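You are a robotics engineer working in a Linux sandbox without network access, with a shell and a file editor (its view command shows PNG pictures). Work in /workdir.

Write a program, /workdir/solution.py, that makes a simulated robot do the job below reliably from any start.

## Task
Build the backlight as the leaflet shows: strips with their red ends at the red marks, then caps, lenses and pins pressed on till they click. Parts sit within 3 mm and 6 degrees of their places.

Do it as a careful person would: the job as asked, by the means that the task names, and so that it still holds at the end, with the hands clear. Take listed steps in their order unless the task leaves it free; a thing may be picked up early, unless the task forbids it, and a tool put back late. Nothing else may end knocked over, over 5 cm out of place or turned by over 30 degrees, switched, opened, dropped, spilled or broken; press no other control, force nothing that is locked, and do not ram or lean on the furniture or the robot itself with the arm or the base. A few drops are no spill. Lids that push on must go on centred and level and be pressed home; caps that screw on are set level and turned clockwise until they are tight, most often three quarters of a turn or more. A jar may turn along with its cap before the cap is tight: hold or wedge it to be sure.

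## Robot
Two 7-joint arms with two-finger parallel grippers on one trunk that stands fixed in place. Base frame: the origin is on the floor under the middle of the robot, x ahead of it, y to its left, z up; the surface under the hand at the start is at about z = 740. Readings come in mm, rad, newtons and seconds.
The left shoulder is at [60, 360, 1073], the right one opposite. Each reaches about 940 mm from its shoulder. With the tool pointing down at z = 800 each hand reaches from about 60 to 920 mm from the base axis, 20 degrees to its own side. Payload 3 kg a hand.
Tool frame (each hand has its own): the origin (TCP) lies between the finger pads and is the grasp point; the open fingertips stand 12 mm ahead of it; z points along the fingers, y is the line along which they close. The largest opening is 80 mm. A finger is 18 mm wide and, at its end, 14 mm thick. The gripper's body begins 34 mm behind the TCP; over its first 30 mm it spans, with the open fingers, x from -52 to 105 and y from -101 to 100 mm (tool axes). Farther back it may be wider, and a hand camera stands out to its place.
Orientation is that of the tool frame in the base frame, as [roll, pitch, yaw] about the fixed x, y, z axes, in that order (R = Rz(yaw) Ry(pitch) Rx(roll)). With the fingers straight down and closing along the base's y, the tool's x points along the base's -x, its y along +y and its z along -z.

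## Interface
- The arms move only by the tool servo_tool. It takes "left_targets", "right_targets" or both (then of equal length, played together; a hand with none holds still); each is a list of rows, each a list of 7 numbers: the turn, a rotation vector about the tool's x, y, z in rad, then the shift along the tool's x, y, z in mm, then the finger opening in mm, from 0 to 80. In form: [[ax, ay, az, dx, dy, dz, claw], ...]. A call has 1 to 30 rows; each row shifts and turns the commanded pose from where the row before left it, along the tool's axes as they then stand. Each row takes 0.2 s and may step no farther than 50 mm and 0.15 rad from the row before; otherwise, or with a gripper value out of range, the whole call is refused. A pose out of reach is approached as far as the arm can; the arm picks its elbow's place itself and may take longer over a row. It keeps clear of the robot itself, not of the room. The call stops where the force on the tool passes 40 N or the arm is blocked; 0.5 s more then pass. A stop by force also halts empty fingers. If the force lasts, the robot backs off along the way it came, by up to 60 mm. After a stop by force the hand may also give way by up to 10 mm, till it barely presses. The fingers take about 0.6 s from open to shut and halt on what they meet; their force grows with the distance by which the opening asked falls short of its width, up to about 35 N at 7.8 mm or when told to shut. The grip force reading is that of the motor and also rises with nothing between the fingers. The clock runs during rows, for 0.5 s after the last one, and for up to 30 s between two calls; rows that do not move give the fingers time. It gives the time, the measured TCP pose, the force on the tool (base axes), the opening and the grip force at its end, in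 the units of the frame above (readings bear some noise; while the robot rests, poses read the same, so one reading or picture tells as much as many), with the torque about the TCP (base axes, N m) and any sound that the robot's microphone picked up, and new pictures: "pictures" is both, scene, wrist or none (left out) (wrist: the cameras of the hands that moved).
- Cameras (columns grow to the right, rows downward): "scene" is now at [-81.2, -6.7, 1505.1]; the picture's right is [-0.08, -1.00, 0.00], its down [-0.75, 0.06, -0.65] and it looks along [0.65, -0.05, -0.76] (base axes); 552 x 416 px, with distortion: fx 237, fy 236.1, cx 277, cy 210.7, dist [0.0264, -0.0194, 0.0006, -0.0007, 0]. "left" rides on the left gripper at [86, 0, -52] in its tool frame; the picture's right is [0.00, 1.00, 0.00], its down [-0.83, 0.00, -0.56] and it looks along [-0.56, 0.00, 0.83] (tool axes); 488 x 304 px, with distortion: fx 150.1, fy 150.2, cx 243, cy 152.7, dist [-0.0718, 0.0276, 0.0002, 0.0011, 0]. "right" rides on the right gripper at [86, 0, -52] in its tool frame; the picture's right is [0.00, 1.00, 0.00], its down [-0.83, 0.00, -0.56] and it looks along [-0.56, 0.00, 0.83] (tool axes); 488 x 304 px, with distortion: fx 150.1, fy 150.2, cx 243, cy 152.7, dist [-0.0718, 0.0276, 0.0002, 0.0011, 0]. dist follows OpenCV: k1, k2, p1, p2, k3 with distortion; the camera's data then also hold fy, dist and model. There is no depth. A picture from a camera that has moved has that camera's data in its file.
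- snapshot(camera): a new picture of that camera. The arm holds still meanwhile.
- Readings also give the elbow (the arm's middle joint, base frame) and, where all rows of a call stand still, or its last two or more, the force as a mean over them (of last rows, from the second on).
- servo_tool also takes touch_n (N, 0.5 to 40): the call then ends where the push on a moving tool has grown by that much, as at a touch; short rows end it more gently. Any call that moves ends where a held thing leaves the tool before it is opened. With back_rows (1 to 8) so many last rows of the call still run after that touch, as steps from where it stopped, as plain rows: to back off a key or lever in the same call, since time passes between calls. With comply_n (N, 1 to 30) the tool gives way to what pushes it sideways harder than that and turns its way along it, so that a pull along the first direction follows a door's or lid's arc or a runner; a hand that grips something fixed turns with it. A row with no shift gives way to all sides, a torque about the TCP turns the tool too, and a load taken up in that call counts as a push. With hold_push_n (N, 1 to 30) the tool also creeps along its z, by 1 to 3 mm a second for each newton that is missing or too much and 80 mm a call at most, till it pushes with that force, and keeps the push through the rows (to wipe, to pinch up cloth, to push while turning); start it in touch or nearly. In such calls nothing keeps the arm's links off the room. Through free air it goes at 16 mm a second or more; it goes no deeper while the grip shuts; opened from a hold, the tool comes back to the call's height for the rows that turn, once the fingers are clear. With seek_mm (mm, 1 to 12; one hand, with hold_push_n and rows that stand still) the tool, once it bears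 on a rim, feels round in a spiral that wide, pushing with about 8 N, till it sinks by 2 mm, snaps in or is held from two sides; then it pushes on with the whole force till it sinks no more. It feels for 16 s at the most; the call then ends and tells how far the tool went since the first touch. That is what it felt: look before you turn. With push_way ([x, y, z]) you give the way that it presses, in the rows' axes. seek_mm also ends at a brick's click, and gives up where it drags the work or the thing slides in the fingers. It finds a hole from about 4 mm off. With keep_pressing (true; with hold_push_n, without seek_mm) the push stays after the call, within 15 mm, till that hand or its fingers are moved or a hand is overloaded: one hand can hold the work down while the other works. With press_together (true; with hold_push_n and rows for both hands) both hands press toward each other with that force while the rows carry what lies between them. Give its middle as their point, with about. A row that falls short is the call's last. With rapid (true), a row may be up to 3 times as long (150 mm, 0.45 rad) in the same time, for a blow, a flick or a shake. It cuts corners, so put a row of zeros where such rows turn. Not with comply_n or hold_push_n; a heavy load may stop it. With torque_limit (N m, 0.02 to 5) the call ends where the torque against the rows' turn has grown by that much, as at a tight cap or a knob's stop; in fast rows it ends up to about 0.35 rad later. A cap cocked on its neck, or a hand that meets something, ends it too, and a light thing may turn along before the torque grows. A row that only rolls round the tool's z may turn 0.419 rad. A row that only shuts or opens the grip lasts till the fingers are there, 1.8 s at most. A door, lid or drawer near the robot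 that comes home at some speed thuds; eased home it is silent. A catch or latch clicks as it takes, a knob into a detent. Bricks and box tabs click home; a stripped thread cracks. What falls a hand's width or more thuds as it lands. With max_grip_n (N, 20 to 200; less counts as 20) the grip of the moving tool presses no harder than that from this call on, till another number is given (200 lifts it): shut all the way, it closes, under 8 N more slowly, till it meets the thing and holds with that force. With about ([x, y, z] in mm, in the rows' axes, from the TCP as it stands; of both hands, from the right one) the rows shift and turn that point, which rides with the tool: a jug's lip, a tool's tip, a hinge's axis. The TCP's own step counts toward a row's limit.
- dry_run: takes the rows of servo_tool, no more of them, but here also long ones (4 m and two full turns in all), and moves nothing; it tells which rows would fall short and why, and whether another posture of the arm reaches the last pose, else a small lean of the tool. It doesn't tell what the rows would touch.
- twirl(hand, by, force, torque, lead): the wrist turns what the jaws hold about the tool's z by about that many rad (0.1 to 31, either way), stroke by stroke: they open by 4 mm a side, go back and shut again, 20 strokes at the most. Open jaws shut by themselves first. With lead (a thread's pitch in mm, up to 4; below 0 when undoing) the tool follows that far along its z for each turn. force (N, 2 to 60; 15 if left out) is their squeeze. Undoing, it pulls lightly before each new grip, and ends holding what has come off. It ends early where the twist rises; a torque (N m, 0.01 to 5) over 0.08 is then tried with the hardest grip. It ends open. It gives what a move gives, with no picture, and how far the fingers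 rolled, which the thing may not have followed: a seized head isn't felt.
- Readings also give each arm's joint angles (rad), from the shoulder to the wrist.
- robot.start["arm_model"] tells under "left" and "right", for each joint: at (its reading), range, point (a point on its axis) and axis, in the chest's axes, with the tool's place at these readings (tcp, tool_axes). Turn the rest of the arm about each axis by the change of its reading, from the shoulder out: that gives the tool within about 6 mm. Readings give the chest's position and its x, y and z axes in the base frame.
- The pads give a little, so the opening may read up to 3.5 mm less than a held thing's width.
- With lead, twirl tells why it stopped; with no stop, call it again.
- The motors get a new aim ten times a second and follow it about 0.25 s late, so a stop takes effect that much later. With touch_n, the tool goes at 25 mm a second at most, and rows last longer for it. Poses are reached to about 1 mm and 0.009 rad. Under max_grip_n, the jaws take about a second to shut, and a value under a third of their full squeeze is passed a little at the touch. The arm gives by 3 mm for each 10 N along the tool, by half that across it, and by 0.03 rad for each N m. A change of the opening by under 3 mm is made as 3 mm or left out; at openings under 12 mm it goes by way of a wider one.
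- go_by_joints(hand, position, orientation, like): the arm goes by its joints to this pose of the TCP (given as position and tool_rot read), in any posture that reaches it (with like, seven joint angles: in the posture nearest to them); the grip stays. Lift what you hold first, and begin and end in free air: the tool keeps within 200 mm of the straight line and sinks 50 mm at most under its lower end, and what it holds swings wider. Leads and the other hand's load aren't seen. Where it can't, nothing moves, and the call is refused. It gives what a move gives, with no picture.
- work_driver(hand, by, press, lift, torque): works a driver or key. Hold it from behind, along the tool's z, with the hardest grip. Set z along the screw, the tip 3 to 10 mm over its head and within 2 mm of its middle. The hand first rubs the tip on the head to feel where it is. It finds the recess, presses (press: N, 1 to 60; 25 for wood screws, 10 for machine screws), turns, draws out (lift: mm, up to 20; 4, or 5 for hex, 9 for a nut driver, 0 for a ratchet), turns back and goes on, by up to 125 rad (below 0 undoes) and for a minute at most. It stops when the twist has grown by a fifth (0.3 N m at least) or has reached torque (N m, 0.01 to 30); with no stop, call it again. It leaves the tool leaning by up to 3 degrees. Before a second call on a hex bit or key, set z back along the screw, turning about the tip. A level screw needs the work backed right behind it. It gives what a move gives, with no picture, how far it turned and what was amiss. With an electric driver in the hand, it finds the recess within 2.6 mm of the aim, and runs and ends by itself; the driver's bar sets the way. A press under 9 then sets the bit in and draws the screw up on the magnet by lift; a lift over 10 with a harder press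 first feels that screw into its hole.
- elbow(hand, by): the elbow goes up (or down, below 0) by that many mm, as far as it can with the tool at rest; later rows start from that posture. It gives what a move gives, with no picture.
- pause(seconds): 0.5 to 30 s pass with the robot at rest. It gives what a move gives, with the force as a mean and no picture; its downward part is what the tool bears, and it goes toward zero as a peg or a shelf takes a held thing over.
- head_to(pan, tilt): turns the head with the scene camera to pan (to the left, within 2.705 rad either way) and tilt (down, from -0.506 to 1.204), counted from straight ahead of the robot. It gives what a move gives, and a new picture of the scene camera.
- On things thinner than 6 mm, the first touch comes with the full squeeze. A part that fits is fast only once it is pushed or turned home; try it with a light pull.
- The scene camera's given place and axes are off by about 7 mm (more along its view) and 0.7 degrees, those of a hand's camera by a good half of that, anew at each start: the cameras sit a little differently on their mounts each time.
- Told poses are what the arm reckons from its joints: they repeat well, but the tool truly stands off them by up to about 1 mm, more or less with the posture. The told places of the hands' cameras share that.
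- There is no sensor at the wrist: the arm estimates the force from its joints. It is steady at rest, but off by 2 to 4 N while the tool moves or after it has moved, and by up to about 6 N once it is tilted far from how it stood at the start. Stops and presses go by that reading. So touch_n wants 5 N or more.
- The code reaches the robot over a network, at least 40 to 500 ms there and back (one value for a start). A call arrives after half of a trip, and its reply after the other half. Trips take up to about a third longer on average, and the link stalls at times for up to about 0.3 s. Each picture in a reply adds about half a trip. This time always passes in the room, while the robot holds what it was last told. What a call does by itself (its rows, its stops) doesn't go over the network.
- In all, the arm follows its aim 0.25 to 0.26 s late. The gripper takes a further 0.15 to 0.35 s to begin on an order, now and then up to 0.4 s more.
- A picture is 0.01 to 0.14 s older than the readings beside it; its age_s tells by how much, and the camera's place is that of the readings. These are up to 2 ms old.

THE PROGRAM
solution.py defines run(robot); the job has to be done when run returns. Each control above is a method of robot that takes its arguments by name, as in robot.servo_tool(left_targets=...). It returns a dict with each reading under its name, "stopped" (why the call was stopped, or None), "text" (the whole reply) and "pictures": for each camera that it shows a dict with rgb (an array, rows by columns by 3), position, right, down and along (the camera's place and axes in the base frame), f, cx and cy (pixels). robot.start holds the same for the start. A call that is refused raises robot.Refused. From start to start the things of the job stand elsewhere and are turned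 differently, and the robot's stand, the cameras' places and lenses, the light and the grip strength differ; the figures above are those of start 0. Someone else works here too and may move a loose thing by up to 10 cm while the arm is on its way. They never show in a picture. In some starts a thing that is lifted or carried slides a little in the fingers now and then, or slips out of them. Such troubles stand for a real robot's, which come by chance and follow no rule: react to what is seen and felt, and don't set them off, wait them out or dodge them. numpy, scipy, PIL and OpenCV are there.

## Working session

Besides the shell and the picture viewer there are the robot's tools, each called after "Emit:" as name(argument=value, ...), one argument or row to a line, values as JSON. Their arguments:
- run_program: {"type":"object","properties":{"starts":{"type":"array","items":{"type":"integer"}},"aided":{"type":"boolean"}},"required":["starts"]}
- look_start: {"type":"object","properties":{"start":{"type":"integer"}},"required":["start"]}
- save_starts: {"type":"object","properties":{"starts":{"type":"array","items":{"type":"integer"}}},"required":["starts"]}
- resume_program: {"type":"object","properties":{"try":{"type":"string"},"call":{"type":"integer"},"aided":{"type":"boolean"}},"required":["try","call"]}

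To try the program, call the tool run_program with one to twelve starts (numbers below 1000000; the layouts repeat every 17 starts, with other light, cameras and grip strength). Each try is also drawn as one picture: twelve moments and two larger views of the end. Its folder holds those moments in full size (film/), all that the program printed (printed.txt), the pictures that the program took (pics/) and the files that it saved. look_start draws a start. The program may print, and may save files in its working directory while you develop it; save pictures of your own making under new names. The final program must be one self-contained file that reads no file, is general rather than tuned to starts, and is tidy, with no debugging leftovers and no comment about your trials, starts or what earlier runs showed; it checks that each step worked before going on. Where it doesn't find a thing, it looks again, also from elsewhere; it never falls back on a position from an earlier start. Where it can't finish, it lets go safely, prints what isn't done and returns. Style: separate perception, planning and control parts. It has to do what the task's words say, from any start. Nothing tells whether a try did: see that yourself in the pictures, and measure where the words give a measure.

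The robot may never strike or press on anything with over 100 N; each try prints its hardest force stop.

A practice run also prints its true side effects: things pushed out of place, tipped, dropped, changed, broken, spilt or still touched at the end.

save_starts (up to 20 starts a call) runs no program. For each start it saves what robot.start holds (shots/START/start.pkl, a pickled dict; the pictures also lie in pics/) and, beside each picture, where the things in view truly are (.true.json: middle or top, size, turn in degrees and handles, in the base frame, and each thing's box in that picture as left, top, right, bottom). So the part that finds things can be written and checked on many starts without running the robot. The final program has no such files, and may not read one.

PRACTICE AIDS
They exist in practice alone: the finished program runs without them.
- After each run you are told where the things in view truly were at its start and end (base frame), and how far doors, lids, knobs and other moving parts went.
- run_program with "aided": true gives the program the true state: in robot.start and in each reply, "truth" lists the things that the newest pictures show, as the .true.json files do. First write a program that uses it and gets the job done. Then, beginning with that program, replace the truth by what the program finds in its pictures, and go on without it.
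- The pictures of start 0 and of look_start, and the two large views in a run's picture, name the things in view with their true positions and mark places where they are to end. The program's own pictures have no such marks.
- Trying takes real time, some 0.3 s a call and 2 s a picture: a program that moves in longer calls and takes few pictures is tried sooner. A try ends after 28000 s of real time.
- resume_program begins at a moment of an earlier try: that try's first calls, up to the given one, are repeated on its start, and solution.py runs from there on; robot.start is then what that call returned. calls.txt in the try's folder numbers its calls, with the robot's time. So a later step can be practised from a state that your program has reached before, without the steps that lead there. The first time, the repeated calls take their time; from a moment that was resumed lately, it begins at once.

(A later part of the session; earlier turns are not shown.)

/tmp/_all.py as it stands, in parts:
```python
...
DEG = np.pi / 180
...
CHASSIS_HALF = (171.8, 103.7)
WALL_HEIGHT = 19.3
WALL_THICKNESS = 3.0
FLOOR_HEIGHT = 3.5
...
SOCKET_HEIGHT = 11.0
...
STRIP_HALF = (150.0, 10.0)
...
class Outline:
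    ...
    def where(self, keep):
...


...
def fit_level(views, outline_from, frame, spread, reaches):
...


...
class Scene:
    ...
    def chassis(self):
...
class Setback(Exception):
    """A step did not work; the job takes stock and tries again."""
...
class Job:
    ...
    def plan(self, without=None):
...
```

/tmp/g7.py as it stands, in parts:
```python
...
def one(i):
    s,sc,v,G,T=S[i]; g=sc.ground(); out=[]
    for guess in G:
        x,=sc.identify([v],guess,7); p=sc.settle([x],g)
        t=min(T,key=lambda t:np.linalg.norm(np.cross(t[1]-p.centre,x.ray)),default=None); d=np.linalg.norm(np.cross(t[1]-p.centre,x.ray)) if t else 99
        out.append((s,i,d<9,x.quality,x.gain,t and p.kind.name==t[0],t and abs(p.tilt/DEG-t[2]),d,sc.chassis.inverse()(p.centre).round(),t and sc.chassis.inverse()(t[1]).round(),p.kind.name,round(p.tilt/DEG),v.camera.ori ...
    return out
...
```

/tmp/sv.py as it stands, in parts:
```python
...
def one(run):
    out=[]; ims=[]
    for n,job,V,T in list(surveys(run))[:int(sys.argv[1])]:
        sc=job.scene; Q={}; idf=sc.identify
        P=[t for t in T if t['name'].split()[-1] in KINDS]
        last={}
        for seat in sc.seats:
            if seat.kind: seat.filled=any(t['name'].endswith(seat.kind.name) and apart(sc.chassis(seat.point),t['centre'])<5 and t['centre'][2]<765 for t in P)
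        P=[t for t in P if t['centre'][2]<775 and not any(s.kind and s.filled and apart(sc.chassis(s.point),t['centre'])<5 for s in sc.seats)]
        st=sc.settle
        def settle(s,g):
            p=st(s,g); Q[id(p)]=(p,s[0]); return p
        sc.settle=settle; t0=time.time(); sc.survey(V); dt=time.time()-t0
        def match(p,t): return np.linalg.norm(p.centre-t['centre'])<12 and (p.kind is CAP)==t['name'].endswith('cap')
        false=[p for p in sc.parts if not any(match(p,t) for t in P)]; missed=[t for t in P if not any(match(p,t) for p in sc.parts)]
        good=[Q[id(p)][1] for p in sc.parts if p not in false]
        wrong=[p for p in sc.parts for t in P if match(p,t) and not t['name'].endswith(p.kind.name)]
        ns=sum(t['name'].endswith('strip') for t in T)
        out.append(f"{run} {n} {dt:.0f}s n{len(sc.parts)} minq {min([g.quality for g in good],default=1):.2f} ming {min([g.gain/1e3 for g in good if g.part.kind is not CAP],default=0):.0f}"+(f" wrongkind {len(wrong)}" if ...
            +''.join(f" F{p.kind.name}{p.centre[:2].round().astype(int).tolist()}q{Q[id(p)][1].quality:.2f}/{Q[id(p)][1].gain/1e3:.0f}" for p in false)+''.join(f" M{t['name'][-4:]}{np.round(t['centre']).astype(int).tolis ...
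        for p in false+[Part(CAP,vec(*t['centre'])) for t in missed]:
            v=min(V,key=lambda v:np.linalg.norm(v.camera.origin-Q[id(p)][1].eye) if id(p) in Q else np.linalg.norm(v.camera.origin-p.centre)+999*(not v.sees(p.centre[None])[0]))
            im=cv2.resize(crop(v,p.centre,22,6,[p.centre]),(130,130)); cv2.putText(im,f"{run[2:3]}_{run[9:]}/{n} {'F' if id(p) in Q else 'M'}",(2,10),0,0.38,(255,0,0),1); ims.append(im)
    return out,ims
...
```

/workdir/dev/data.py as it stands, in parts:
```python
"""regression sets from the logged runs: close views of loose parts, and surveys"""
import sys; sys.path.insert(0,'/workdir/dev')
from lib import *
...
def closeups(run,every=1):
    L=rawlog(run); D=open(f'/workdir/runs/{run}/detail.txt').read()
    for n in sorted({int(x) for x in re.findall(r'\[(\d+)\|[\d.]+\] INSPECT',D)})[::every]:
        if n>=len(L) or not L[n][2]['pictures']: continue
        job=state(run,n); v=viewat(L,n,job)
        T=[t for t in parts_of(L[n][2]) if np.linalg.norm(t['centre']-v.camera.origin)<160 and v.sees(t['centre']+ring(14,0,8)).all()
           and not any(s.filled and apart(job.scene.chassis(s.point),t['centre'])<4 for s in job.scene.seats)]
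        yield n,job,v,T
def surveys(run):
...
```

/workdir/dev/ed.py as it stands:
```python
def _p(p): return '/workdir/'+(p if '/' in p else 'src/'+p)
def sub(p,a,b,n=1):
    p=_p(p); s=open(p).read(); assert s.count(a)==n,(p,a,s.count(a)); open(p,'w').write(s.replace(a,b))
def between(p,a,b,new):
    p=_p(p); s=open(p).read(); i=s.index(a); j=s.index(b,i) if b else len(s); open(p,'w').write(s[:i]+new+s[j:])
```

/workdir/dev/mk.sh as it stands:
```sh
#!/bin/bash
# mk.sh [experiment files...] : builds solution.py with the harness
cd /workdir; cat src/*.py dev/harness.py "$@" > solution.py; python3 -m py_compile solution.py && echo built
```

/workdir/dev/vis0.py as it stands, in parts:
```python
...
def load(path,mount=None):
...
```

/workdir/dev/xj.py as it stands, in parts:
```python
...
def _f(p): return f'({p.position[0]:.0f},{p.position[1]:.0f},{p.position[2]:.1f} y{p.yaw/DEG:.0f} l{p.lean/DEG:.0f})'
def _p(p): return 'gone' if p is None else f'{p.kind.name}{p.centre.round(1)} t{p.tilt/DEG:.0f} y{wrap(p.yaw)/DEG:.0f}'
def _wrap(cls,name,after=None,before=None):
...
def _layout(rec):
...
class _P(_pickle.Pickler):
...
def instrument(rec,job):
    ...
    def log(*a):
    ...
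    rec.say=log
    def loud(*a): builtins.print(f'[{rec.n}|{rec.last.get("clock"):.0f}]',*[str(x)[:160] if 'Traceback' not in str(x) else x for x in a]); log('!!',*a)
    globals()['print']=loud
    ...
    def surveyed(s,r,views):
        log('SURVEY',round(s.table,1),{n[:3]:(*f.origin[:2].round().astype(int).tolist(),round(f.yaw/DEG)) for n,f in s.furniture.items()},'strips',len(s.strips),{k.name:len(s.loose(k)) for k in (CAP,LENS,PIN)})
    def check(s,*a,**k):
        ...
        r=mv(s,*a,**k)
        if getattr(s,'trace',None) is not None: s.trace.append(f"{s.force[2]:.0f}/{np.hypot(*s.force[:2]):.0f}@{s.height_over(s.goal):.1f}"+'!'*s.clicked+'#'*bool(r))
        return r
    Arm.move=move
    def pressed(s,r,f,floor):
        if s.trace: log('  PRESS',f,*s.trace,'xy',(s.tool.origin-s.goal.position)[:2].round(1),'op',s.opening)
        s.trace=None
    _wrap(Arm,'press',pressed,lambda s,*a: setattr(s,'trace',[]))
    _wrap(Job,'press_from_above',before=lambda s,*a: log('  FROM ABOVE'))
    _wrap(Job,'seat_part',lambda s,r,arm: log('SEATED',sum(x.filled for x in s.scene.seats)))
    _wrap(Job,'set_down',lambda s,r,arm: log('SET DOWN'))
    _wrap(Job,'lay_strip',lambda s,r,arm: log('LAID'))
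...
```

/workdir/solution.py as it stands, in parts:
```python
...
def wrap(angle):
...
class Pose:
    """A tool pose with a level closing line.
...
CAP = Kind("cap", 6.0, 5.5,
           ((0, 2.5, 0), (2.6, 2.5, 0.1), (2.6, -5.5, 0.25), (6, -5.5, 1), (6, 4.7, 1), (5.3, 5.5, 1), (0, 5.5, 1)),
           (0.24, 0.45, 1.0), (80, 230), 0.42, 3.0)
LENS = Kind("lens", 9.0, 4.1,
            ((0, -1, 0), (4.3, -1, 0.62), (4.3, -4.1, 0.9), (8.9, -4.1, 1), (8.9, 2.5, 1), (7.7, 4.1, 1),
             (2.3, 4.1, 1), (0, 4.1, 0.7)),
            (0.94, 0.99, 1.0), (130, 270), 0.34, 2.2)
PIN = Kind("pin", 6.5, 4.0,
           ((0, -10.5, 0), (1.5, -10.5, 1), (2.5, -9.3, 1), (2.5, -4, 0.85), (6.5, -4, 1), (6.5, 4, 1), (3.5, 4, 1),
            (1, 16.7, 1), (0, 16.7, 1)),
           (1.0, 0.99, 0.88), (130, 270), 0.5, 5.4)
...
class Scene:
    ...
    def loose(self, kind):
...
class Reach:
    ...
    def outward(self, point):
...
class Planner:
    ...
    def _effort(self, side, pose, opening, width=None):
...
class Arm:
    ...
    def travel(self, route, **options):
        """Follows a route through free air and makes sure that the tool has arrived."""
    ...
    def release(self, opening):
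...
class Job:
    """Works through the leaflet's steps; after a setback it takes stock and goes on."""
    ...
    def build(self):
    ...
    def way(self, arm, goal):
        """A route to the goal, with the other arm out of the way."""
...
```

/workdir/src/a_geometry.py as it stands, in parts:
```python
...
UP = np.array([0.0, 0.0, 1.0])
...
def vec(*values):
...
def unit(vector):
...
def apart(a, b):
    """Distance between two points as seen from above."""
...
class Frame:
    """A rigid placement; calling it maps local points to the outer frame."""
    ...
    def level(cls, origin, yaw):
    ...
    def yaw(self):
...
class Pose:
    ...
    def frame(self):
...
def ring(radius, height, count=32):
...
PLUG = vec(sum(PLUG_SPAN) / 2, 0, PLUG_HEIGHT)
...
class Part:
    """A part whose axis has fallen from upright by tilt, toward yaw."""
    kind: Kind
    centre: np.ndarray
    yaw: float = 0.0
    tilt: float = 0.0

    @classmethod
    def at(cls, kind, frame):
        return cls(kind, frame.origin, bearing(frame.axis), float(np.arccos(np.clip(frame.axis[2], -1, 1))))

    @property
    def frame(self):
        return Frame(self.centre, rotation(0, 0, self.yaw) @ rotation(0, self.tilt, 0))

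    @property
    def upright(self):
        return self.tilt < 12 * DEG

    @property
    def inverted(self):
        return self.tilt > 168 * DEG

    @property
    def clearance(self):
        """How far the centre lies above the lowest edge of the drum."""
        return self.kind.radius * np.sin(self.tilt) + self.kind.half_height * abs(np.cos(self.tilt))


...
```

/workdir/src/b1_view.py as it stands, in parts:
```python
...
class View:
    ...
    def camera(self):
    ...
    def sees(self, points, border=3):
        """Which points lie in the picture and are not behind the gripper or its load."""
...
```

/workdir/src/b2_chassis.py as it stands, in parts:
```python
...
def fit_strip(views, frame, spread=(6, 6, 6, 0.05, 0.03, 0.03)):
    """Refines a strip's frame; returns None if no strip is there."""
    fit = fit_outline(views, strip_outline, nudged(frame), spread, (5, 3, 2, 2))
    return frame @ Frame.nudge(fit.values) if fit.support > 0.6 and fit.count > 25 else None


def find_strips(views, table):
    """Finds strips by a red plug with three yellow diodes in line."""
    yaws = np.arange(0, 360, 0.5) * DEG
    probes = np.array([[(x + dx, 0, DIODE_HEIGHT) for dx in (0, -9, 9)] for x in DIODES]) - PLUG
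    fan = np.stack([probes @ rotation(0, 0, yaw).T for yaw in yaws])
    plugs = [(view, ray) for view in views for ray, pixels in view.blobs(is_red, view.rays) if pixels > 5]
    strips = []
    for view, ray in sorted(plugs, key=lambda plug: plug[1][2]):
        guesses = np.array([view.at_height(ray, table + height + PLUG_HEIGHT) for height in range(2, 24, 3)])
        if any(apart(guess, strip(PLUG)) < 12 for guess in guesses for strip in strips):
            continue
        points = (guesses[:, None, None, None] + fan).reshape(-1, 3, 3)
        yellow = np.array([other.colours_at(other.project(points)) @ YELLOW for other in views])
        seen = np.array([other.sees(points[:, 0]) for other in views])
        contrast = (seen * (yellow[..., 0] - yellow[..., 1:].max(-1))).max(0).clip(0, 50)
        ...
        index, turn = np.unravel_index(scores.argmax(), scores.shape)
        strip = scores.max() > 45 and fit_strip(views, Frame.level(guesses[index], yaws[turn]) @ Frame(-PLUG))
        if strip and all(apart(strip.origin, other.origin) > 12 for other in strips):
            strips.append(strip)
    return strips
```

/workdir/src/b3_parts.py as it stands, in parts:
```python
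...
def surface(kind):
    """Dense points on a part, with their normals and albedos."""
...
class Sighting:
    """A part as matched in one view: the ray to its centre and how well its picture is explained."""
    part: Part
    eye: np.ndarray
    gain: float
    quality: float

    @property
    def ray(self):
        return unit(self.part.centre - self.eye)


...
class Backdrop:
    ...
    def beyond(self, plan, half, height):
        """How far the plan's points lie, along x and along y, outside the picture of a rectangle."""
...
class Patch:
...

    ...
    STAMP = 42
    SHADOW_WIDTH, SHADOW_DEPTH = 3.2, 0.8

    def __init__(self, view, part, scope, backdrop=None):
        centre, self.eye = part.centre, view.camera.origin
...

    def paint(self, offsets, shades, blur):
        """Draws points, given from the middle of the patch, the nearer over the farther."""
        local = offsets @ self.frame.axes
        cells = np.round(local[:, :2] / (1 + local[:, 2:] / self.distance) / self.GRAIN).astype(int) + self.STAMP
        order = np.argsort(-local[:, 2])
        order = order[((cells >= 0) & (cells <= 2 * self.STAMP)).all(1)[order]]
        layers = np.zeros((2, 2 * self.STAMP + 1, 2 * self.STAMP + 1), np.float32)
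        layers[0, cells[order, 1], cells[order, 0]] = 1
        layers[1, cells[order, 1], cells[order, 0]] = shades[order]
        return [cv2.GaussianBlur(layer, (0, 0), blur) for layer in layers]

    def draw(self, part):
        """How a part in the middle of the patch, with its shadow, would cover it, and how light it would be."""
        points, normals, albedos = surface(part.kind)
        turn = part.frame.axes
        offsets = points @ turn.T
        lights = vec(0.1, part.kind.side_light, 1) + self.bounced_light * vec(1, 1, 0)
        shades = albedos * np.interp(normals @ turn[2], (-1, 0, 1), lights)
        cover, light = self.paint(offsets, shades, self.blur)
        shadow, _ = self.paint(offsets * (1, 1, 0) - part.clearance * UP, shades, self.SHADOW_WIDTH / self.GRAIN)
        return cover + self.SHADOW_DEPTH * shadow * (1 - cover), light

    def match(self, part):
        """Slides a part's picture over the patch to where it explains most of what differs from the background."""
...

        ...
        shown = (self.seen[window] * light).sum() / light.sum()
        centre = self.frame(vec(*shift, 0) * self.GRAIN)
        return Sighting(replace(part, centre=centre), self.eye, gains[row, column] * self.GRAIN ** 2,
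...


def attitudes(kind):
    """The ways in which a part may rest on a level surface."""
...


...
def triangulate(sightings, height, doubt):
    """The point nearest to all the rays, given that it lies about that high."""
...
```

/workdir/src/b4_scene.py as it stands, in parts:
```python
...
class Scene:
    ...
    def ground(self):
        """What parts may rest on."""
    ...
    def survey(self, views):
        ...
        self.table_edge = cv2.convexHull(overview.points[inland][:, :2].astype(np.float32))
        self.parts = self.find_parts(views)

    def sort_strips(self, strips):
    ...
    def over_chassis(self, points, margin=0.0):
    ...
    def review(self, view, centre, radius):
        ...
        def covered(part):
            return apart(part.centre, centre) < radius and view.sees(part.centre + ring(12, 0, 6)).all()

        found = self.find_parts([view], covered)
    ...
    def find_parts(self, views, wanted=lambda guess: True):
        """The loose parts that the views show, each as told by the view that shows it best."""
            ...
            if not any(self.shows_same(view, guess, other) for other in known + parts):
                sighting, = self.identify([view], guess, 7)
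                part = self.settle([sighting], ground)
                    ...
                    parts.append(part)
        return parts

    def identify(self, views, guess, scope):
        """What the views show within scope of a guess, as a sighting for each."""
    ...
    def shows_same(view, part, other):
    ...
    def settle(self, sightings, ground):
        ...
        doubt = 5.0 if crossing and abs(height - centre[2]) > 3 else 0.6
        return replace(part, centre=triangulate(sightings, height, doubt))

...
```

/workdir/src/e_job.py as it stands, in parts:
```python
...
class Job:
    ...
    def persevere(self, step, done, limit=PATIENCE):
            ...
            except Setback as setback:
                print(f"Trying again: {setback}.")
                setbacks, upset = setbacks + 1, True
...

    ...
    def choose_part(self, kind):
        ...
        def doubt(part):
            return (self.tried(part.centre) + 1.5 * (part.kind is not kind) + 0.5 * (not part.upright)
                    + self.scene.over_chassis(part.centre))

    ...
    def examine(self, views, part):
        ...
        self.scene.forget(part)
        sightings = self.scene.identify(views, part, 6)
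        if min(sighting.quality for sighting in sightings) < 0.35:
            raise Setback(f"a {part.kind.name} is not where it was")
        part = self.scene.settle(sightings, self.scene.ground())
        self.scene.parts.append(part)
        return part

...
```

View /workdir/v/a.png

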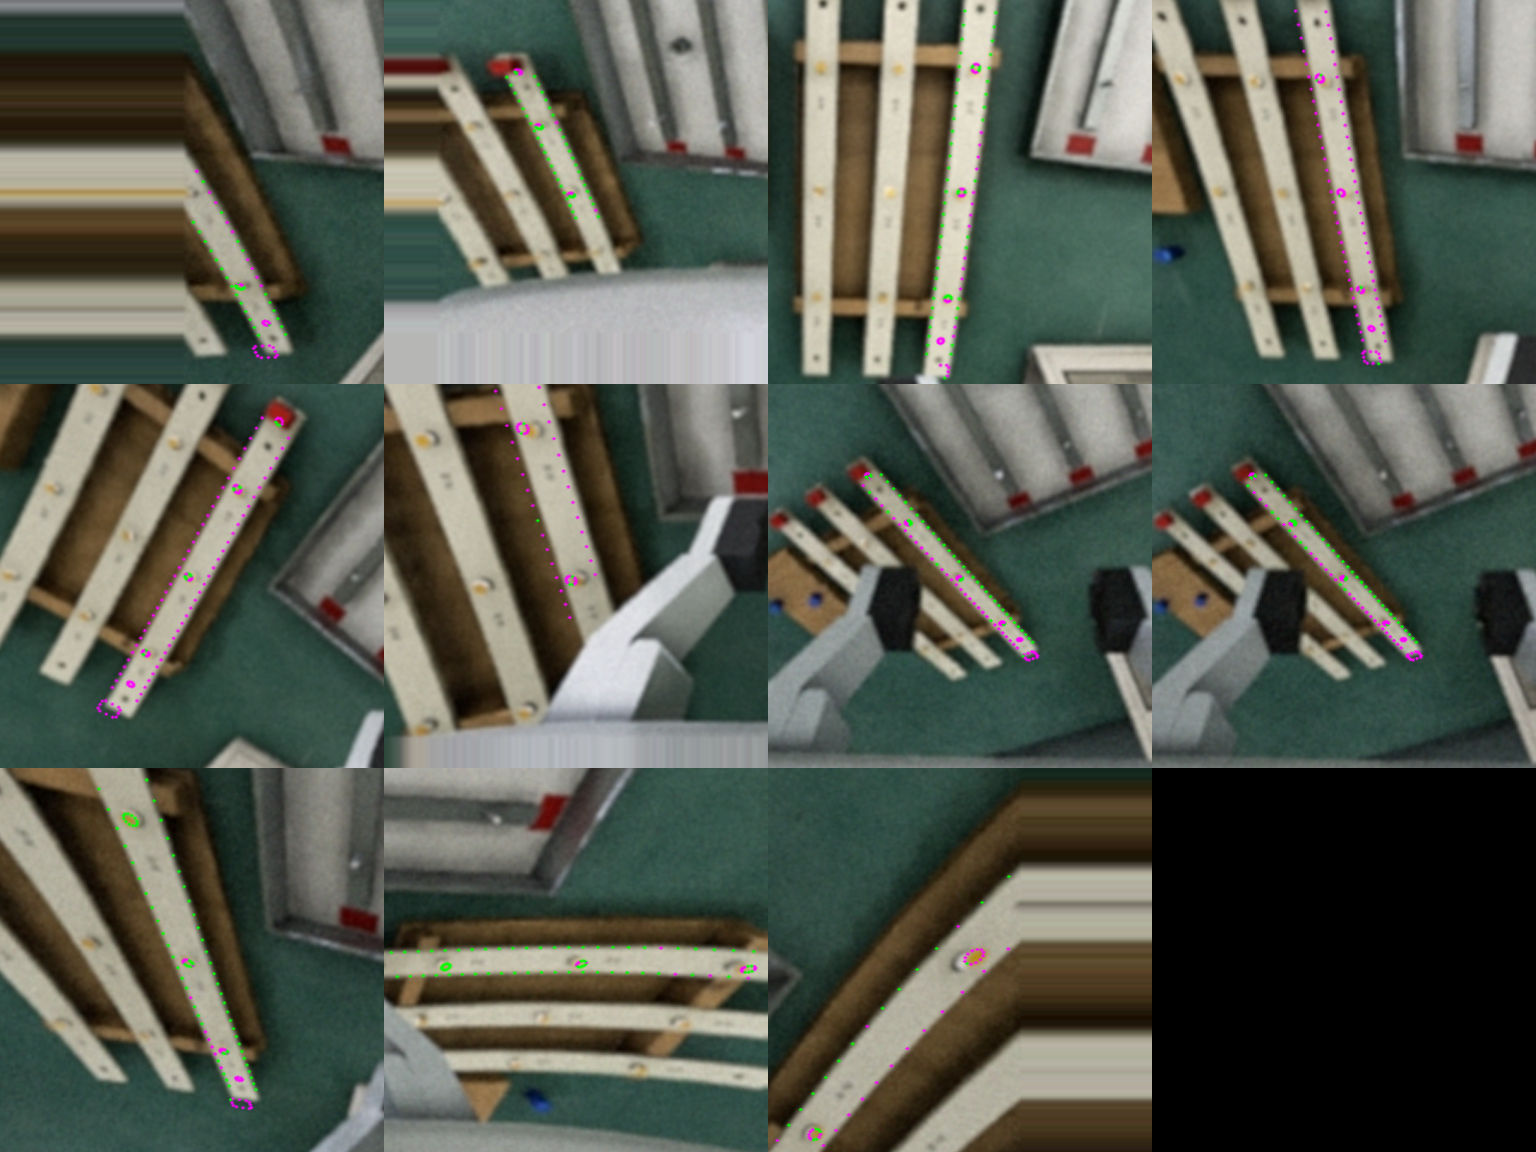

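```bash
cd /workdir && cat > /tmp/s2.py <<'EOF'
import sys; sys.path.insert(0,'/workdir/dev')
from data import *
for run in ('016_start24','016_start17','016_start26','016_start30','013_start21'):
    n,job,V,T=next(surveys(run)); sc=job.scene
    print(run,'table',round(sc.table,1),[t['centre'] for t in T if t['name'].endswith('chassis')][:2],sc.chassis.origin)
    for h,a in job.arms.items():
        W=[v for v in V if v.optics is a.optics]
        print(' ',h,a.optics.mount.origin,Rotation.from_matrix(a.optics.mount.axes).as_rotvec()/DEG)
        row=[]
        for v in W:
            f,fit=fit_level([v],sc.chassis_features,sc.chassis,(3,3,3,.01),(4,3,2,2))
            row.append(f'{fit.support:.2f}/{fit.count}{(f.origin-sc.chassis.origin).round(1)}'.replace('  ',' '))
        print('    ',*row)
EOF
python3 /tmp/s2.py
```

```text
016_start24 table 740.9 [[532.0, -157.0, 750.0]] [ 530.79 -156.4   740.9 ]
  left [-2.31 -0.9  -4.09] [-0.38 -0.73 -0.01]
     0.00/0[0. 0. 0.] 0.87/154[ 0.1 -1.4 0.5] 0.85/220[-0.9 -1.7 0.5] 1.00/13[-1.3 -0.7 0. ] 0.82/191[-0.5 -2.5 0.7] 0.81/190[-0.3 -2.3 1.2] 0.81/130[-0.4 -1.9 0.2] 0.85/144[-0.1 -1.8 0.1] 0.68/163[-0.2 -2.1 -0.2] 0.73/171[-0.2 -2.  0.4]
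  right [ 1.54 -1.47  2.94] [-0.13 -0.08 -0.42]
     0.80/129[ 0.9 -0.9 1.5] 0.86/166[0.9 0.3 0.9] 0.95/207[0.4 0.4 0.1] 0.86/220[-0.1 -0.5 0.7] 0.84/219[0.4 0.3 0. ] 0.80/145[0.4 0.7 0.5] 0.78/162[ 0.2 0.2 -0.3] 0.74/181[ 0.4 0.6 -0.4] 0.69/185[0.4 0.6 0.1]
016_start17 table 740.6 [[563.0, -34.0, 750.0]] [562.4  -33.64 740.59]
  left [ 4.56  1.82 -2.31] [-0.47 -0.04 -0.14]
     0.87/27[-0.8 1.4 0.1] 0.92/149[ 0.3 0. -0.3] 0.89/212[ 0.2 0.3 -0.3] 0.76/83[-2.5 2.  1. ] 0.84/219[ 0.2 -0. -0.7] 0.85/222[ 0.5 0.3 -0.7] 0.89/210[ 0.8 0.1 -0.2] 0.97/176[0.6 0. 0. ] 0.72/146[0.2 0.1 0. ] 0.79/172[0.4 0.2 0.1]
  right [ 3.21 -0.63 -3.85] [-0.87 -0.1  -0.3 ]
     0.86/55[-0.6 -0.5 0. ] 0.80/132[-0.6 -0.4 0.8] 0.98/244[-0.3 -0.4 0.6] 0.92/169[-1.3 -1.4 0.8] 0.93/244[-0.2 -0.3 -0.3] 0.90/219[ 0.2 -0.1 0. ] 0.94/189[-0.7 -0.5 -0.2] 0.88/191[-0.3 -0.  0. ] 0.90/241[-0.4 -0.1 -0.1]
016_start26 table 740.3 [[608.0, -80.0, 750.0]] [607.72 -79.91 740.29]
  left [-0.31  3.94 -2.08] [ 0.15 -0.19 -0.08]
     0.86/19[ 0.9 0.5 -0.4] 0.84/155[-0.2 0.1 0.2] 0.85/197[-0.9 -0.  0.8] 0.80/66[-0.3 2.7 1.5] 0.74/159[-1.1 -0.8 0.7] 0.83/191[ 0.2 -0.4 -0.2] 0.91/181[-1.1 -0.3 -0.1] 0.75/112[-0.8 -0.7 -0.3] 0.73/162[-0.9 -0.6 0.5]
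  right [ 2.92  3.53 -2.71] [-0.27 -0.41  0.12]
     0.88/89[ 0.5 -0.7 0.7] 0.87/161[0.3 0.1 1.5] 0.93/203[-0.4 -0.1 0.5] 0.91/198[-0.5 -0.9 0.9] 0.88/229[ 0.2 0.1 -0.3] 0.93/215[ 0.4 0.2 -0.1] 0.95/183[-0.1 0. -0.3] 0.86/207[0. 0.3 0.4] 0.87/218[-0.1 0.2 -0.2]
016_start30 table 740.2 [[619.0, -9.0, 750.0]] [619.61  -8.93 740.19]
  left [0.58 1.53 6.  ] [-0.22  0.2   0.11]
     0.75/56[-0.7 -0.4 -1.1] 0.83/232[-0.4 0.5 -0.8] 0.89/209[-1.  0.2 0. ] 0.84/124[-1.4 -1.7 -0.5] 0.89/208[-1. -0.3 0.1] 0.84/200[-0.6 0.5 -0. ] 0.96/180[-0.9 0.5 -0.1] 0.83/146[-0.7 0.4 -0.2] 0.86/152[-0.7 0.6 -0. ] 0.78/168[-0.6 0.1 -0.2]
  right [ 5.47 -1.99 -6.35] [0.29 0.2  0.1 ]
     0.93/82[ 0.5 -0.5 0.7] 0.92/249[ 0.8 -0.5 0.1] 0.97/204[ 0.1 -0.6 -0.2] 0.94/144[-0.3 -1.2 0.9] 0.93/229[ 0.6 -0.3 -0.2] 0.89/236[ 0.3 -0.4 -0.1] 0.94/175[-0. -0.1 -0.4] 0.88/182[ 0.4 -0.2 -0. ] 0.87/214[ 0.1 -0.1 -0. ]
013_start21 table 740.8 [[641.0, -55.0, 750.0]] [640.8  -54.19 740.78]
  left [-0.3  -3.34  0.69] [-0.45  0.19 -0.17]
     0.96/48[-0.2 0.8 -0.7] 0.88/272[ 0.4 0.6 -0.1] 0.93/214[-0.7 0.7 -0.1] 0.87/80[-1.  0.7 0.5] 0.95/266[ 0.  0.8 -0.1] 0.88/197[ 0.3 0.9 -0.1] 0.87/192[-0.2 1.2 -0.3] 0.91/154[ 0.1 1.2 -0.7] 0.84/195[-0.  0.3 -0.3]
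  right [0.02 3.34 1.86] [-0.26  0.46  0.41]
     0.83/95[ 0.7 -2.6 2.6] 0.80/218[ 0.3 -0.7 0.3] 0.88/156[-0.9 -1.2 0.1] 0.85/137[-0.9 -0.6 0.1] 0.82/223[ 0. -0.6 0.4] 0.79/201[-0. -0.3 -0. ] 0.91/190[-0.5 0.2 -0.4] 0.73/143[0.3 0.1 0.3] 0.74/172[-0.6 -0.1 -0. ]
```

```bash
cd /workdir && cat > /tmp/e10.py <<'EOF'
import sys; sys.path.insert(0,'/workdir/dev')
from ed import *
sub('b2_chassis.py','''        strip = scores.max() > 45 and fit_strip(views, Frame.level(guesses[index], yaws[turn]) @ Frame(-PLUG))
''','''        guess = Frame.level(guesses[index], yaws[turn]) @ Frame(-PLUG)
        # The two arms don't quite agree, so only one of them is asked.
        nearest = sorted((other for other in views if other.optics is view.optics),
                         key=lambda other: (other is not view, apart(other.camera.origin, guess.origin)))
        strip = scores.max() > 45 and fit_strip(nearest[:3], guess)
''')
sub('b2_chassis.py','fit.support > 0.6 and fit.count > 25 else None','fit.support > 0.56 and fit.count > 25 else None')
between('b3_parts.py','    def paint(self','    def match(self','''    def paint(self, offsets, shades, blur):
        """Draws points, given from the middle of the patch, the later over the earlier."""
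        local = offsets @ self.frame.axes
        cells = np.round(local[:, :2] / (1 + local[:, 2:] / self.distance) / self.GRAIN).astype(int) + self.STAMP
        layer = np.zeros((2 * self.STAMP + 1,) * 2, np.float32)
        layer[tuple(cells.clip(0, 2 * self.STAMP).T[::-1])] = shades
        return cv2.GaussianBlur(layer, (0, 0), blur)

    def draw(self, part):
        """How a part in the middle of the patch, with its shadow, would cover it, and how light it would be."""
        points, normals, albedos = surface(part.kind)
        turn = part.frame.axes
        facing = np.flatnonzero(normals @ (turn.T @ self.frame.axis) < 0.2)
        facing = facing[np.argsort(-points[facing] @ (turn.T @ self.frame.axis))]
        lights = vec(0.1, part.kind.side_light, 1) + self.bounced_light * vec(1, 1, 0)
        shades = albedos[facing] * np.interp(normals[facing] @ turn[2], (-1, 0, 1), lights)
        cover, light = (self.paint(points[facing] @ turn.T, layer, self.blur) for layer in (1, shades))
        footprint = points[normals @ turn[2] > 0.3] @ turn.T * (1, 1, 0) - part.clearance * UP
        shadow = self.paint(footprint, self.SHADOW_DEPTH, self.SHADOW_WIDTH / self.GRAIN)
        return cover + shadow * (1 - cover), light

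''')
sub('a_geometry.py','''    """A part whose axis has fallen from upright by tilt, toward yaw."""''','''    """A part whose axis has fallen from upright by tilt, toward yaw; quality is how well its picture was explained."""''')
sub('a_geometry.py','''    tilt: float = 0.0

    @classmethod
    def at''','''    tilt: float = 0.0
    quality: float = 1.0

    @classmethod
    def at''')
sub('b3_parts.py','''    """A part as matched in one view: the ray to its centre and how well its picture is explained."""
    part: Part
    eye: np.ndarray
    gain: float
    quality: float
''','''    """A part as matched in the view from eye; gain is how much of the picture it explains."""
    part: Part
    eye: np.ndarray
    gain: float
''')
between('b3_parts.py','        centre = self.frame(vec(*shift','def attitudes','''        gain = gains[row, column] * self.GRAIN ** 2
        quality = gains[row, column] / (total + 1) if shown > 0.6 and gain > self.FAINTEST else 0.0
        return Sighting(replace(part, centre=self.frame(vec(*shift, 0) * self.GRAIN), quality=quality), self.eye, gain)


''')
sub('b3_parts.py','    SHADOW_WIDTH, SHADOW_DEPTH = 3.2, 0.8\n','    SHADOW_WIDTH, SHADOW_DEPTH = 3.2, 0.8\n    FAINTEST = 38000\n')
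between('b4_scene.py','                sighting, = self.identify','        return parts','''                part = self.settle(self.identify([view], guess, 7), ground)
                if part.quality > 0.52 and not any(self.shows_same(view, part, other) for other in known + parts):
                    parts.append(part)
''')
sub('b4_scene.py','''        return replace(part, centre=triangulate(sightings, height, doubt))''','''        quality = np.mean([sighting.part.quality for sighting in sightings])
        return replace(part, centre=triangulate(sightings, height, doubt), quality=quality)''')
sub('b4_scene.py','''        self.parts = self.find_parts(views)
''','''        unseen = [part for part in self.parts if not any(view.shows(part) for view in views)]
        self.parts = self.find_parts(views)
        self.parts += [part for part in unseen if all(apart(part.centre, other.centre) > 15 for other in self.parts)]
''')
sub('b4_scene.py','''            return apart(part.centre, centre) < radius and view.sees(part.centre + ring(12, 0, 6)).all()
''','''            return apart(part.centre, centre) < radius and view.shows(part)
''')
sub('b1_view.py','''    @property
    def rays(self):''','''    def shows(self, part):
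        return self.sees(part.centre + ring(12, 0, 6)).all() and unit(self.camera.origin - part.centre)[2] > 0.5

    @property
    def rays(self):''')
sub('e_job.py','''        sightings = self.scene.identify(views, part, 6)
        if min(sighting.quality for sighting in sightings) < 0.35:
            raise Setback(f"a {part.kind.name} is not where it was")
        part = self.scene.settle(sightings, self.scene.ground())
''','''        sightings = [sighting for sighting in self.scene.identify(views, part, 6) if sighting.part.quality > 0.35]
        if not sightings or not self.scene.over_chassis(part.centre) and len(sightings) < len(views):
            raise Setback(f"a {part.kind.name} is not where it was")
        part = self.scene.settle(sightings, self.scene.ground())
''')
sub('e_job.py','''                    + self.scene.over_chassis(part.centre))''','''                    + self.scene.over_chassis(part.centre) + 2 * (part.quality < 0.7))''')
sub('dev/xj.py','x.quality','x.part.quality')
EOF
python3 /tmp/e10.py; sed -i 's/s\[0\].quality/s[0].part.quality/' /tmp/evclose.py; sed -i 's/x\.quality/x.part.quality/g' /tmp/g7.py;  sed -i 's/g\.quality/g.part.quality/; s/\[1\]\.quality/[1].part.quality/; s/Q={}; idf/sc.parts=[]; Q={}; idf/' /tmp/sv.py; time python3 /tmp/evclose.py x; python3 /tmp/g7.py; time python3 /tmp/sv.py 1 016_start24 013_start24 016_start17 013_start21
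```

```text
('cap', 0, False) 11 wrong kind 0 tilt err>20: 0 med 0.0 q [0.95 0.95 0.97] err [0.88 1.5  1.52]
('cap', 0, True) 1 wrong kind 0 tilt err>20: 1 med 90.0 q [0.91 0.91 0.91] err [2.18 2.18 2.18]
('cap', 90, False) 5 wrong kind 0 tilt err>20: 0 med 5.0 q [0.88 0.89 0.93] err [1.44 1.67 1.68]
('cap', 180, False) 4 wrong kind 0 tilt err>20: 0 med 0.0 q [0.94 0.95 0.96] err [0.44 1.27 1.62]
('cap', 180, True) 2 wrong kind 0 tilt err>20: 1 med 90.0 q [0.94 0.94 0.94] err [1.58 2.21 2.37]
('lens', 0, False) 31 wrong kind 0 tilt err>20: 0 med 0.0 q [0.92 0.96 0.99] err [1.31 2.04 2.25]
('lens', 90, False) 24 wrong kind 0 tilt err>20: 0 med 0.0 q [0.79 0.85 0.93] err [0.91 1.51 2.6 ]
('lens', 180, False) 7 wrong kind 0 tilt err>20: 0 med 0.0 q [0.92 0.94 0.96] err [1.81 2.28 2.3 ]
('pin', 0, False) 6 wrong kind 0 tilt err>20: 0 med 0.0 q [0.82 0.89 0.96] err [1.1  2.14 2.5 ]
('pin', 90, False) 36 wrong kind 0 tilt err>20: 1 med 0.0 q [0.82 0.88 0.94] err [3.68 5.02 5.8 ]
true 108 q [0.6  0.71 0.77] gain [ 58993.  74186. 108373.] wrong kind 0 wrong tilt 15 d [1.2 2.3]
false 5 [(0.84, 75334), (0.76, 39807), (0.73, 46092), (0.7, 78822), (0.67, 48046)]
016_start24 26 41s n18 minq 0.85 ming 1933 Flens[697, -62]q0.84/107
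013_start24 24 38s n17 minq 0.84 ming 2236
016_start17 26 33s n19 minq 0.89 ming 5172 Fpin[1000, 268]q0.52/1263 Fpin[954, -318]q0.53/1649
013_start21 24 32s n19 minq 0.91 ming 4153 Flens[315, 56]q0.68/3787 Fpin[317, -60]q0.61/4384
real	0m20.161s
user	0m37.742s
sys	0m0.410s

real	1m13.606s
user	2m15.268s
sys	0m2.825s
```

```bash
cd /workdir && cat > /tmp/e11.py <<'EOF'
import sys; sys.path.insert(0,'/workdir/dev')
from ed import *
between('b3_parts.py','        beyond_rim = self','        across = running','''        ends = self.at_the_ends(plan)
''')
between('b3_parts.py','    def beyond(self','    def cells(','''    def at_the_ends(self, plan):
        """Which lines of sight pass the strips and meet the chassis, or the table, nearer to an end than to a side."""
        ends, met = np.zeros((2, *plan.shape[:2]), bool)
        for height in np.linspace(WALL_HEIGHT, 0, 15):
            points = self.eye + (plan - self.eye) * (height - self.eye[2]) / (SOCKET_HEIGHT - self.eye[2])
            x, y = (abs(points[..., k]) - CHASSIS_HALF[k] for k in (0, 1))
            ends = np.where(met, ends, x > y)
            met |= (np.maximum(x, y) < 0) & ((np.maximum(x, y) > -WALL_THICKNESS) | (height < FLOOR_HEIGHT))
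        return ends & (abs(plan[..., 0]) > STRIP_HALF[0])

''')
EOF
python3 /tmp/e11.py; python3 /tmp/g6.py;  python3 /tmp/g7.py; python3 /tmp/g8.py; python3 /tmp/sv.py 1 016_start24
```

```text
22 8
26 8
28 8
53 278
true 107 q [0.61 0.71 0.78] gain [ 59599.  75204. 108710.] wrong kind 0 wrong tilt 15 d [1.1 2.3]
false 2 [(0.6, 72673), (0.43, 46859)]
016_start24 26 39s n17 minq 0.85 ming 1933
```

```bash
cd /workdir && grep -H '!!' runs/013_*/detail.txt | grep -v DROPPED | sed 's/runs\/013_//; s/\/detail.txt//; s/Trying again: //' | cut -c1-130 | awk -F: '{print}' | head -70; grep -h "lower" runs/013_start20/detail.txt | awk '{print $1,$3,$4,$5,$6}' | sed -n 18,50p | tr '\n' ';' | cut -c1-2000
```

```text
start17:[0|0.0] !! layout 0
start17:[314|833.2] !! the pin did not click.
start17:[359|972.5] !! the pin did not click.
start17:[404|1116.2] !! the pin did not click.
start17:[450|1254.7] !! the pin did not click.
start17:[470|1314.1] !! Not done: pin at (-40, 30)
start17:[470|1314.1] !! clock cap
start18:[0|0.0] !! layout 1
start18:[179|459.7] !! the left hand lost its load.
start18:[230|571.0] !! the lens did not click.
start18:[283|701.1] !! the lens did not click.
start18:[343|852.3] !! the left hand lost its load.
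start18:[476|1205.4] !! the pin did not click.
start18:[518|1334.4] !! the pin did not click.
start18:[525|1350.0] !! Not done: pin at (-40, 30)
start18:[525|1350.0] !! clock cap
start19:[0|0.0] !! layout 2
start19:[357|921.0] !! The backlight is built.
start20:[0|0.0] !! layout 3
start20:[168|463.3] !! the cap did not click.
start20:[215|580.4] !! the cap did not click.
start20:[264|704.4] !! the cap did not click.
start20:[450|1160.0] !! the left hand lost its load.
start20:[465|1210.0] !! a lens is not where it was.
start20:[501|1315.0] !! Not done: lens at (-80, -60), pin at (-40, 30), pin at (40, -30)
start20:[501|1315.0] !! clock cap
start21:[0|0.0] !! layout 4
start21:[58|194.8] !! the right hand lost its load.
start21:[95|288.7] !! a cap can't be taken.
start21:[154|445.7] !! the right hand lost its load.
start21:[194|556.4] !! the right hand lost its load.
start21:[369|972.1] !! the left hand lost its load.
start21:[455|1209.5] !! the left hand lost its load.
start21:[491|1312.2] !! Not done: pin at (-40, 30)
start21:[491|1312.2] !! clock cap
start22:[0|0.0] !! layout 5
start22:[187|471.9] !! the left hand lost its load.
start22:[313|835.5] !! GALLERY
start22:[324|874.6] !! Not done: lens at (-80, -60), lens at (0, -60), lens at (80, -60), lens at (-80, 0), lens at (80, 0), lens 
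start23:[0|0.0] !! layout 6
start23:[41|164.3] !! the right hand lost its load.
start23:[70|250.7] !! the right hand lost its load.
start23:[231|604.8] !! the lens did not click.
start23:[348|867.0] !! the lens did not click.
start23:[470|1206.7] !! there is no place for the pin.
start23:[505|1319.3] !! the pin did not click.
start23:[512|1333.5] !! Not done: pin at (-40, 30), pin at (40, -30)
start23:[512|1333.5] !! clock cap
start24:[0|0.0] !! layout 7
start24:[35|142.8] !! no strip that can be taken is in sight.
start24:[90|273.6] !! the cap did not click.
start24:[130|368.6] !! the cap did not click.
start24:[212|553.0] !! no loose cap is in sight.
start24:[252|644.9] !! the cap did not click.
start24:[277|721.2] !! the right hand lost its load.
start24:[316|803.4] !! the cap did not click.
start24:[363|907.1] !! the cap did not click.
start24:[405|1002.8] !! the cap did not click.
start24:[452|1103.7] !! the cap did not click.
start24:[480|1180.2] !! the right hand lost its load.
start24:[483|1187.7] !! Not done: cap at (135, 60), lens at (-80, -60), lens at (0, -60), lens at (80, -60), lens at (-80, 0), len
start26:[0|0.0] !! layout 9
start26:[178|444.2] !! the left arm finds no way.
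start26:[262|668.6] !! GALLERY
start26:[273|709.1] !! Not done: lens at (-80, -60), lens at (0, -60), lens at (80, -60), lens at (-80, 0), lens at (80, 0), lens 
start28:[0|0.0] !! layout 11
start28:[184|482.7] !! the left arm finds no way.
start28:[196|521.5] !! the left arm finds no way.
start28:[206|558.0] !! the left arm finds no way.
start28:[277|762.4] !! the left arm finds no way.
[117|356.2] right (903,-355,756.4 y0 l20);[123|369.1] right (545,201,769.2 y105 l20);[136|397.2] right (441,-449,755.9 y77 l35);[140|410.6] right (400,-111,755.6 y90 l-50);[149|434.2] left (402,-119,755.2 y0 l0);[152|442.0] left (665,214,768.1 y75 l0);[161|454.7] left (665,214,768.1 y75 l0);[183|514.1] left (400,-120,754.6 y0 l0);[195|548.4] left (400,-118,755.2 y-0 l0);[199|557.4] left (665,213,769.0 y75 l0);[208|570.5] left (665,212,769.2 y75 l0);[230|636.8] left (400,-120,755.5 y0 l0);[243|672.4] left (400,-120,755.1 y-0 l0);[247|681.5] left (668,213,768.8 y75 l0);[257|695.6] left (667,213,769.1 y75 l0);[281|758.8] left (400,-120,755.4 y0 l0);[291|789.4] left (398,-118,755.1 y0 l0);[295|798.4] left (668,212,769.3 y75 l0);[307|825.3] left (782,239,753.7 y15 l0);[310|832.0] left (674,95,768.0 y15 l0);[319|849.7] left (702,330,765.8 y45 l0);[322|856.4] left (670,175,767.2 y45 l0);[331|874.1] left (642,378,765.9 y45 l0);[334|881.3] left (614,92,767.3 y60 l0);[343|899.3] left (701,372,766.0 y60 l0);[346|906.8] left (678,15,766.8 y-0 l0);[355|925.5] left (748,372,765.8 y-60 l0);[358|933.3] left (619,11,767.1 y-60 l0);[368|955.8] left (800,456,754.1 y90 l0);[371|964.1] left (610,171,767.3 y75 l0);[380|985.5] left (672,285,756.4 y-90 l30);[385|997.7] left (520,428,758.8 y-90 l-50);[390|1009.6] left (523,377,753.8 y-90 l0);
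```

```bash
cd /workdir && cat > dev/xd.py <<'EOF'
CAP_CLOCK=1900
def scenario(rec,job):
    lay=_layout(rec); rng=np.random.default_rng(lay)
    if lay in (5,9,11,15):
        seat_part=Job.seat_part; count={}
        def dropping(s,arm):
            k=arm.load.part.kind; count[k.name]=count.get(k.name,0)+1
            if count[k.name] not in {'cap':(2,),'lens':(2,5,8),'pin':(1,)}[k.name]: return seat_part(s,arm)
            for _ in range(200):
                xy=[(rng.choice([-1,1])*rng.uniform(140,158),rng.choice([-88,-30,30,88])),(rng.uniform(-150,150),rng.uniform(-90,90)),(-22,rng.uniform(22,38))][rng.choice(3,p=(.45,.4,.15))]
                spot=s.scene.chassis((*xy,rng.uniform(38,50))); pose=Pose(spot,arm.reach.outward(spot)+rng.uniform(-1,1))
                if s.plan()._effort(arm.side,pose,30)<2: break
            arm.travel(s.way(arm,pose))
            arm.release(30); raise Setback(f'DROPPED {k.name} {np.round(xy)}')
        Job.seat_part=dropping
    job.build()
EOF
python3 - <<'EOF'
import sys; sys.path.insert(0,'/workdir/dev')
from ed import *
sub('dev/xj.py',"    _wrap(Job,'press_from_above',","    _wrap(Arm,'drag',lambda s,r,a,b: log('  DRAG',_f(a),_f(b)))\n    _wrap(Job,'press_home',lambda s,r,p: r and log('PRESSED HOME'))\n    _wrap(Job,'press_from_above',")
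sub('dev/xj.py',"""t{p.tilt/DEG:.0f} y{wrap(p.yaw)/DEG:.0f}'""","""t{p.tilt/DEG:.0f} y{wrap(p.yaw)/DEG:.0f} q{p.quality:.2f}'""")
sub('dev/xj.py',"""{k.name:len(s.loose(k)) for k in (CAP,LENS,PIN)})""","""{k.name:len(s.loose(k)) for k in (CAP,LENS,PIN)},*[_p(p) for p in s.parts if s.over_chassis(p.centre) or p.quality<0.7])""")
sub('dev/xj.py',"""*[str(x)[:160] if""","""*[str(x).replace('Trying again: ','')[:110] if""")
EOF
dev/mk.sh dev/xj.py dev/xd.py; python3 - <<'EOF'
import ast,builtins,sys
src=open('/workdir/solution.py').read(); tree=ast.parse(src)
defined=set(dir(builtins))|{n.id for n in ast.walk(tree) if isinstance(n,ast.Name) and isinstance(n.ctx,ast.Store)}|{n.name for n in ast.walk(tree) if isinstance(n,(ast.FunctionDef,ast.ClassDef,ast.ExceptHandler))}|{a.arg for a in ast.walk(tree) if isinstance(a,ast.arg)}|{(a.asname or a.name).split('.')[0] for a in ast.walk(tree) if isinstance(a,ast.alias)}
print('undefined',{n.id for n in ast.walk(tree) if isinstance(n,ast.Name)}-defined)
EOF
```

```text
built
undefined set()
```

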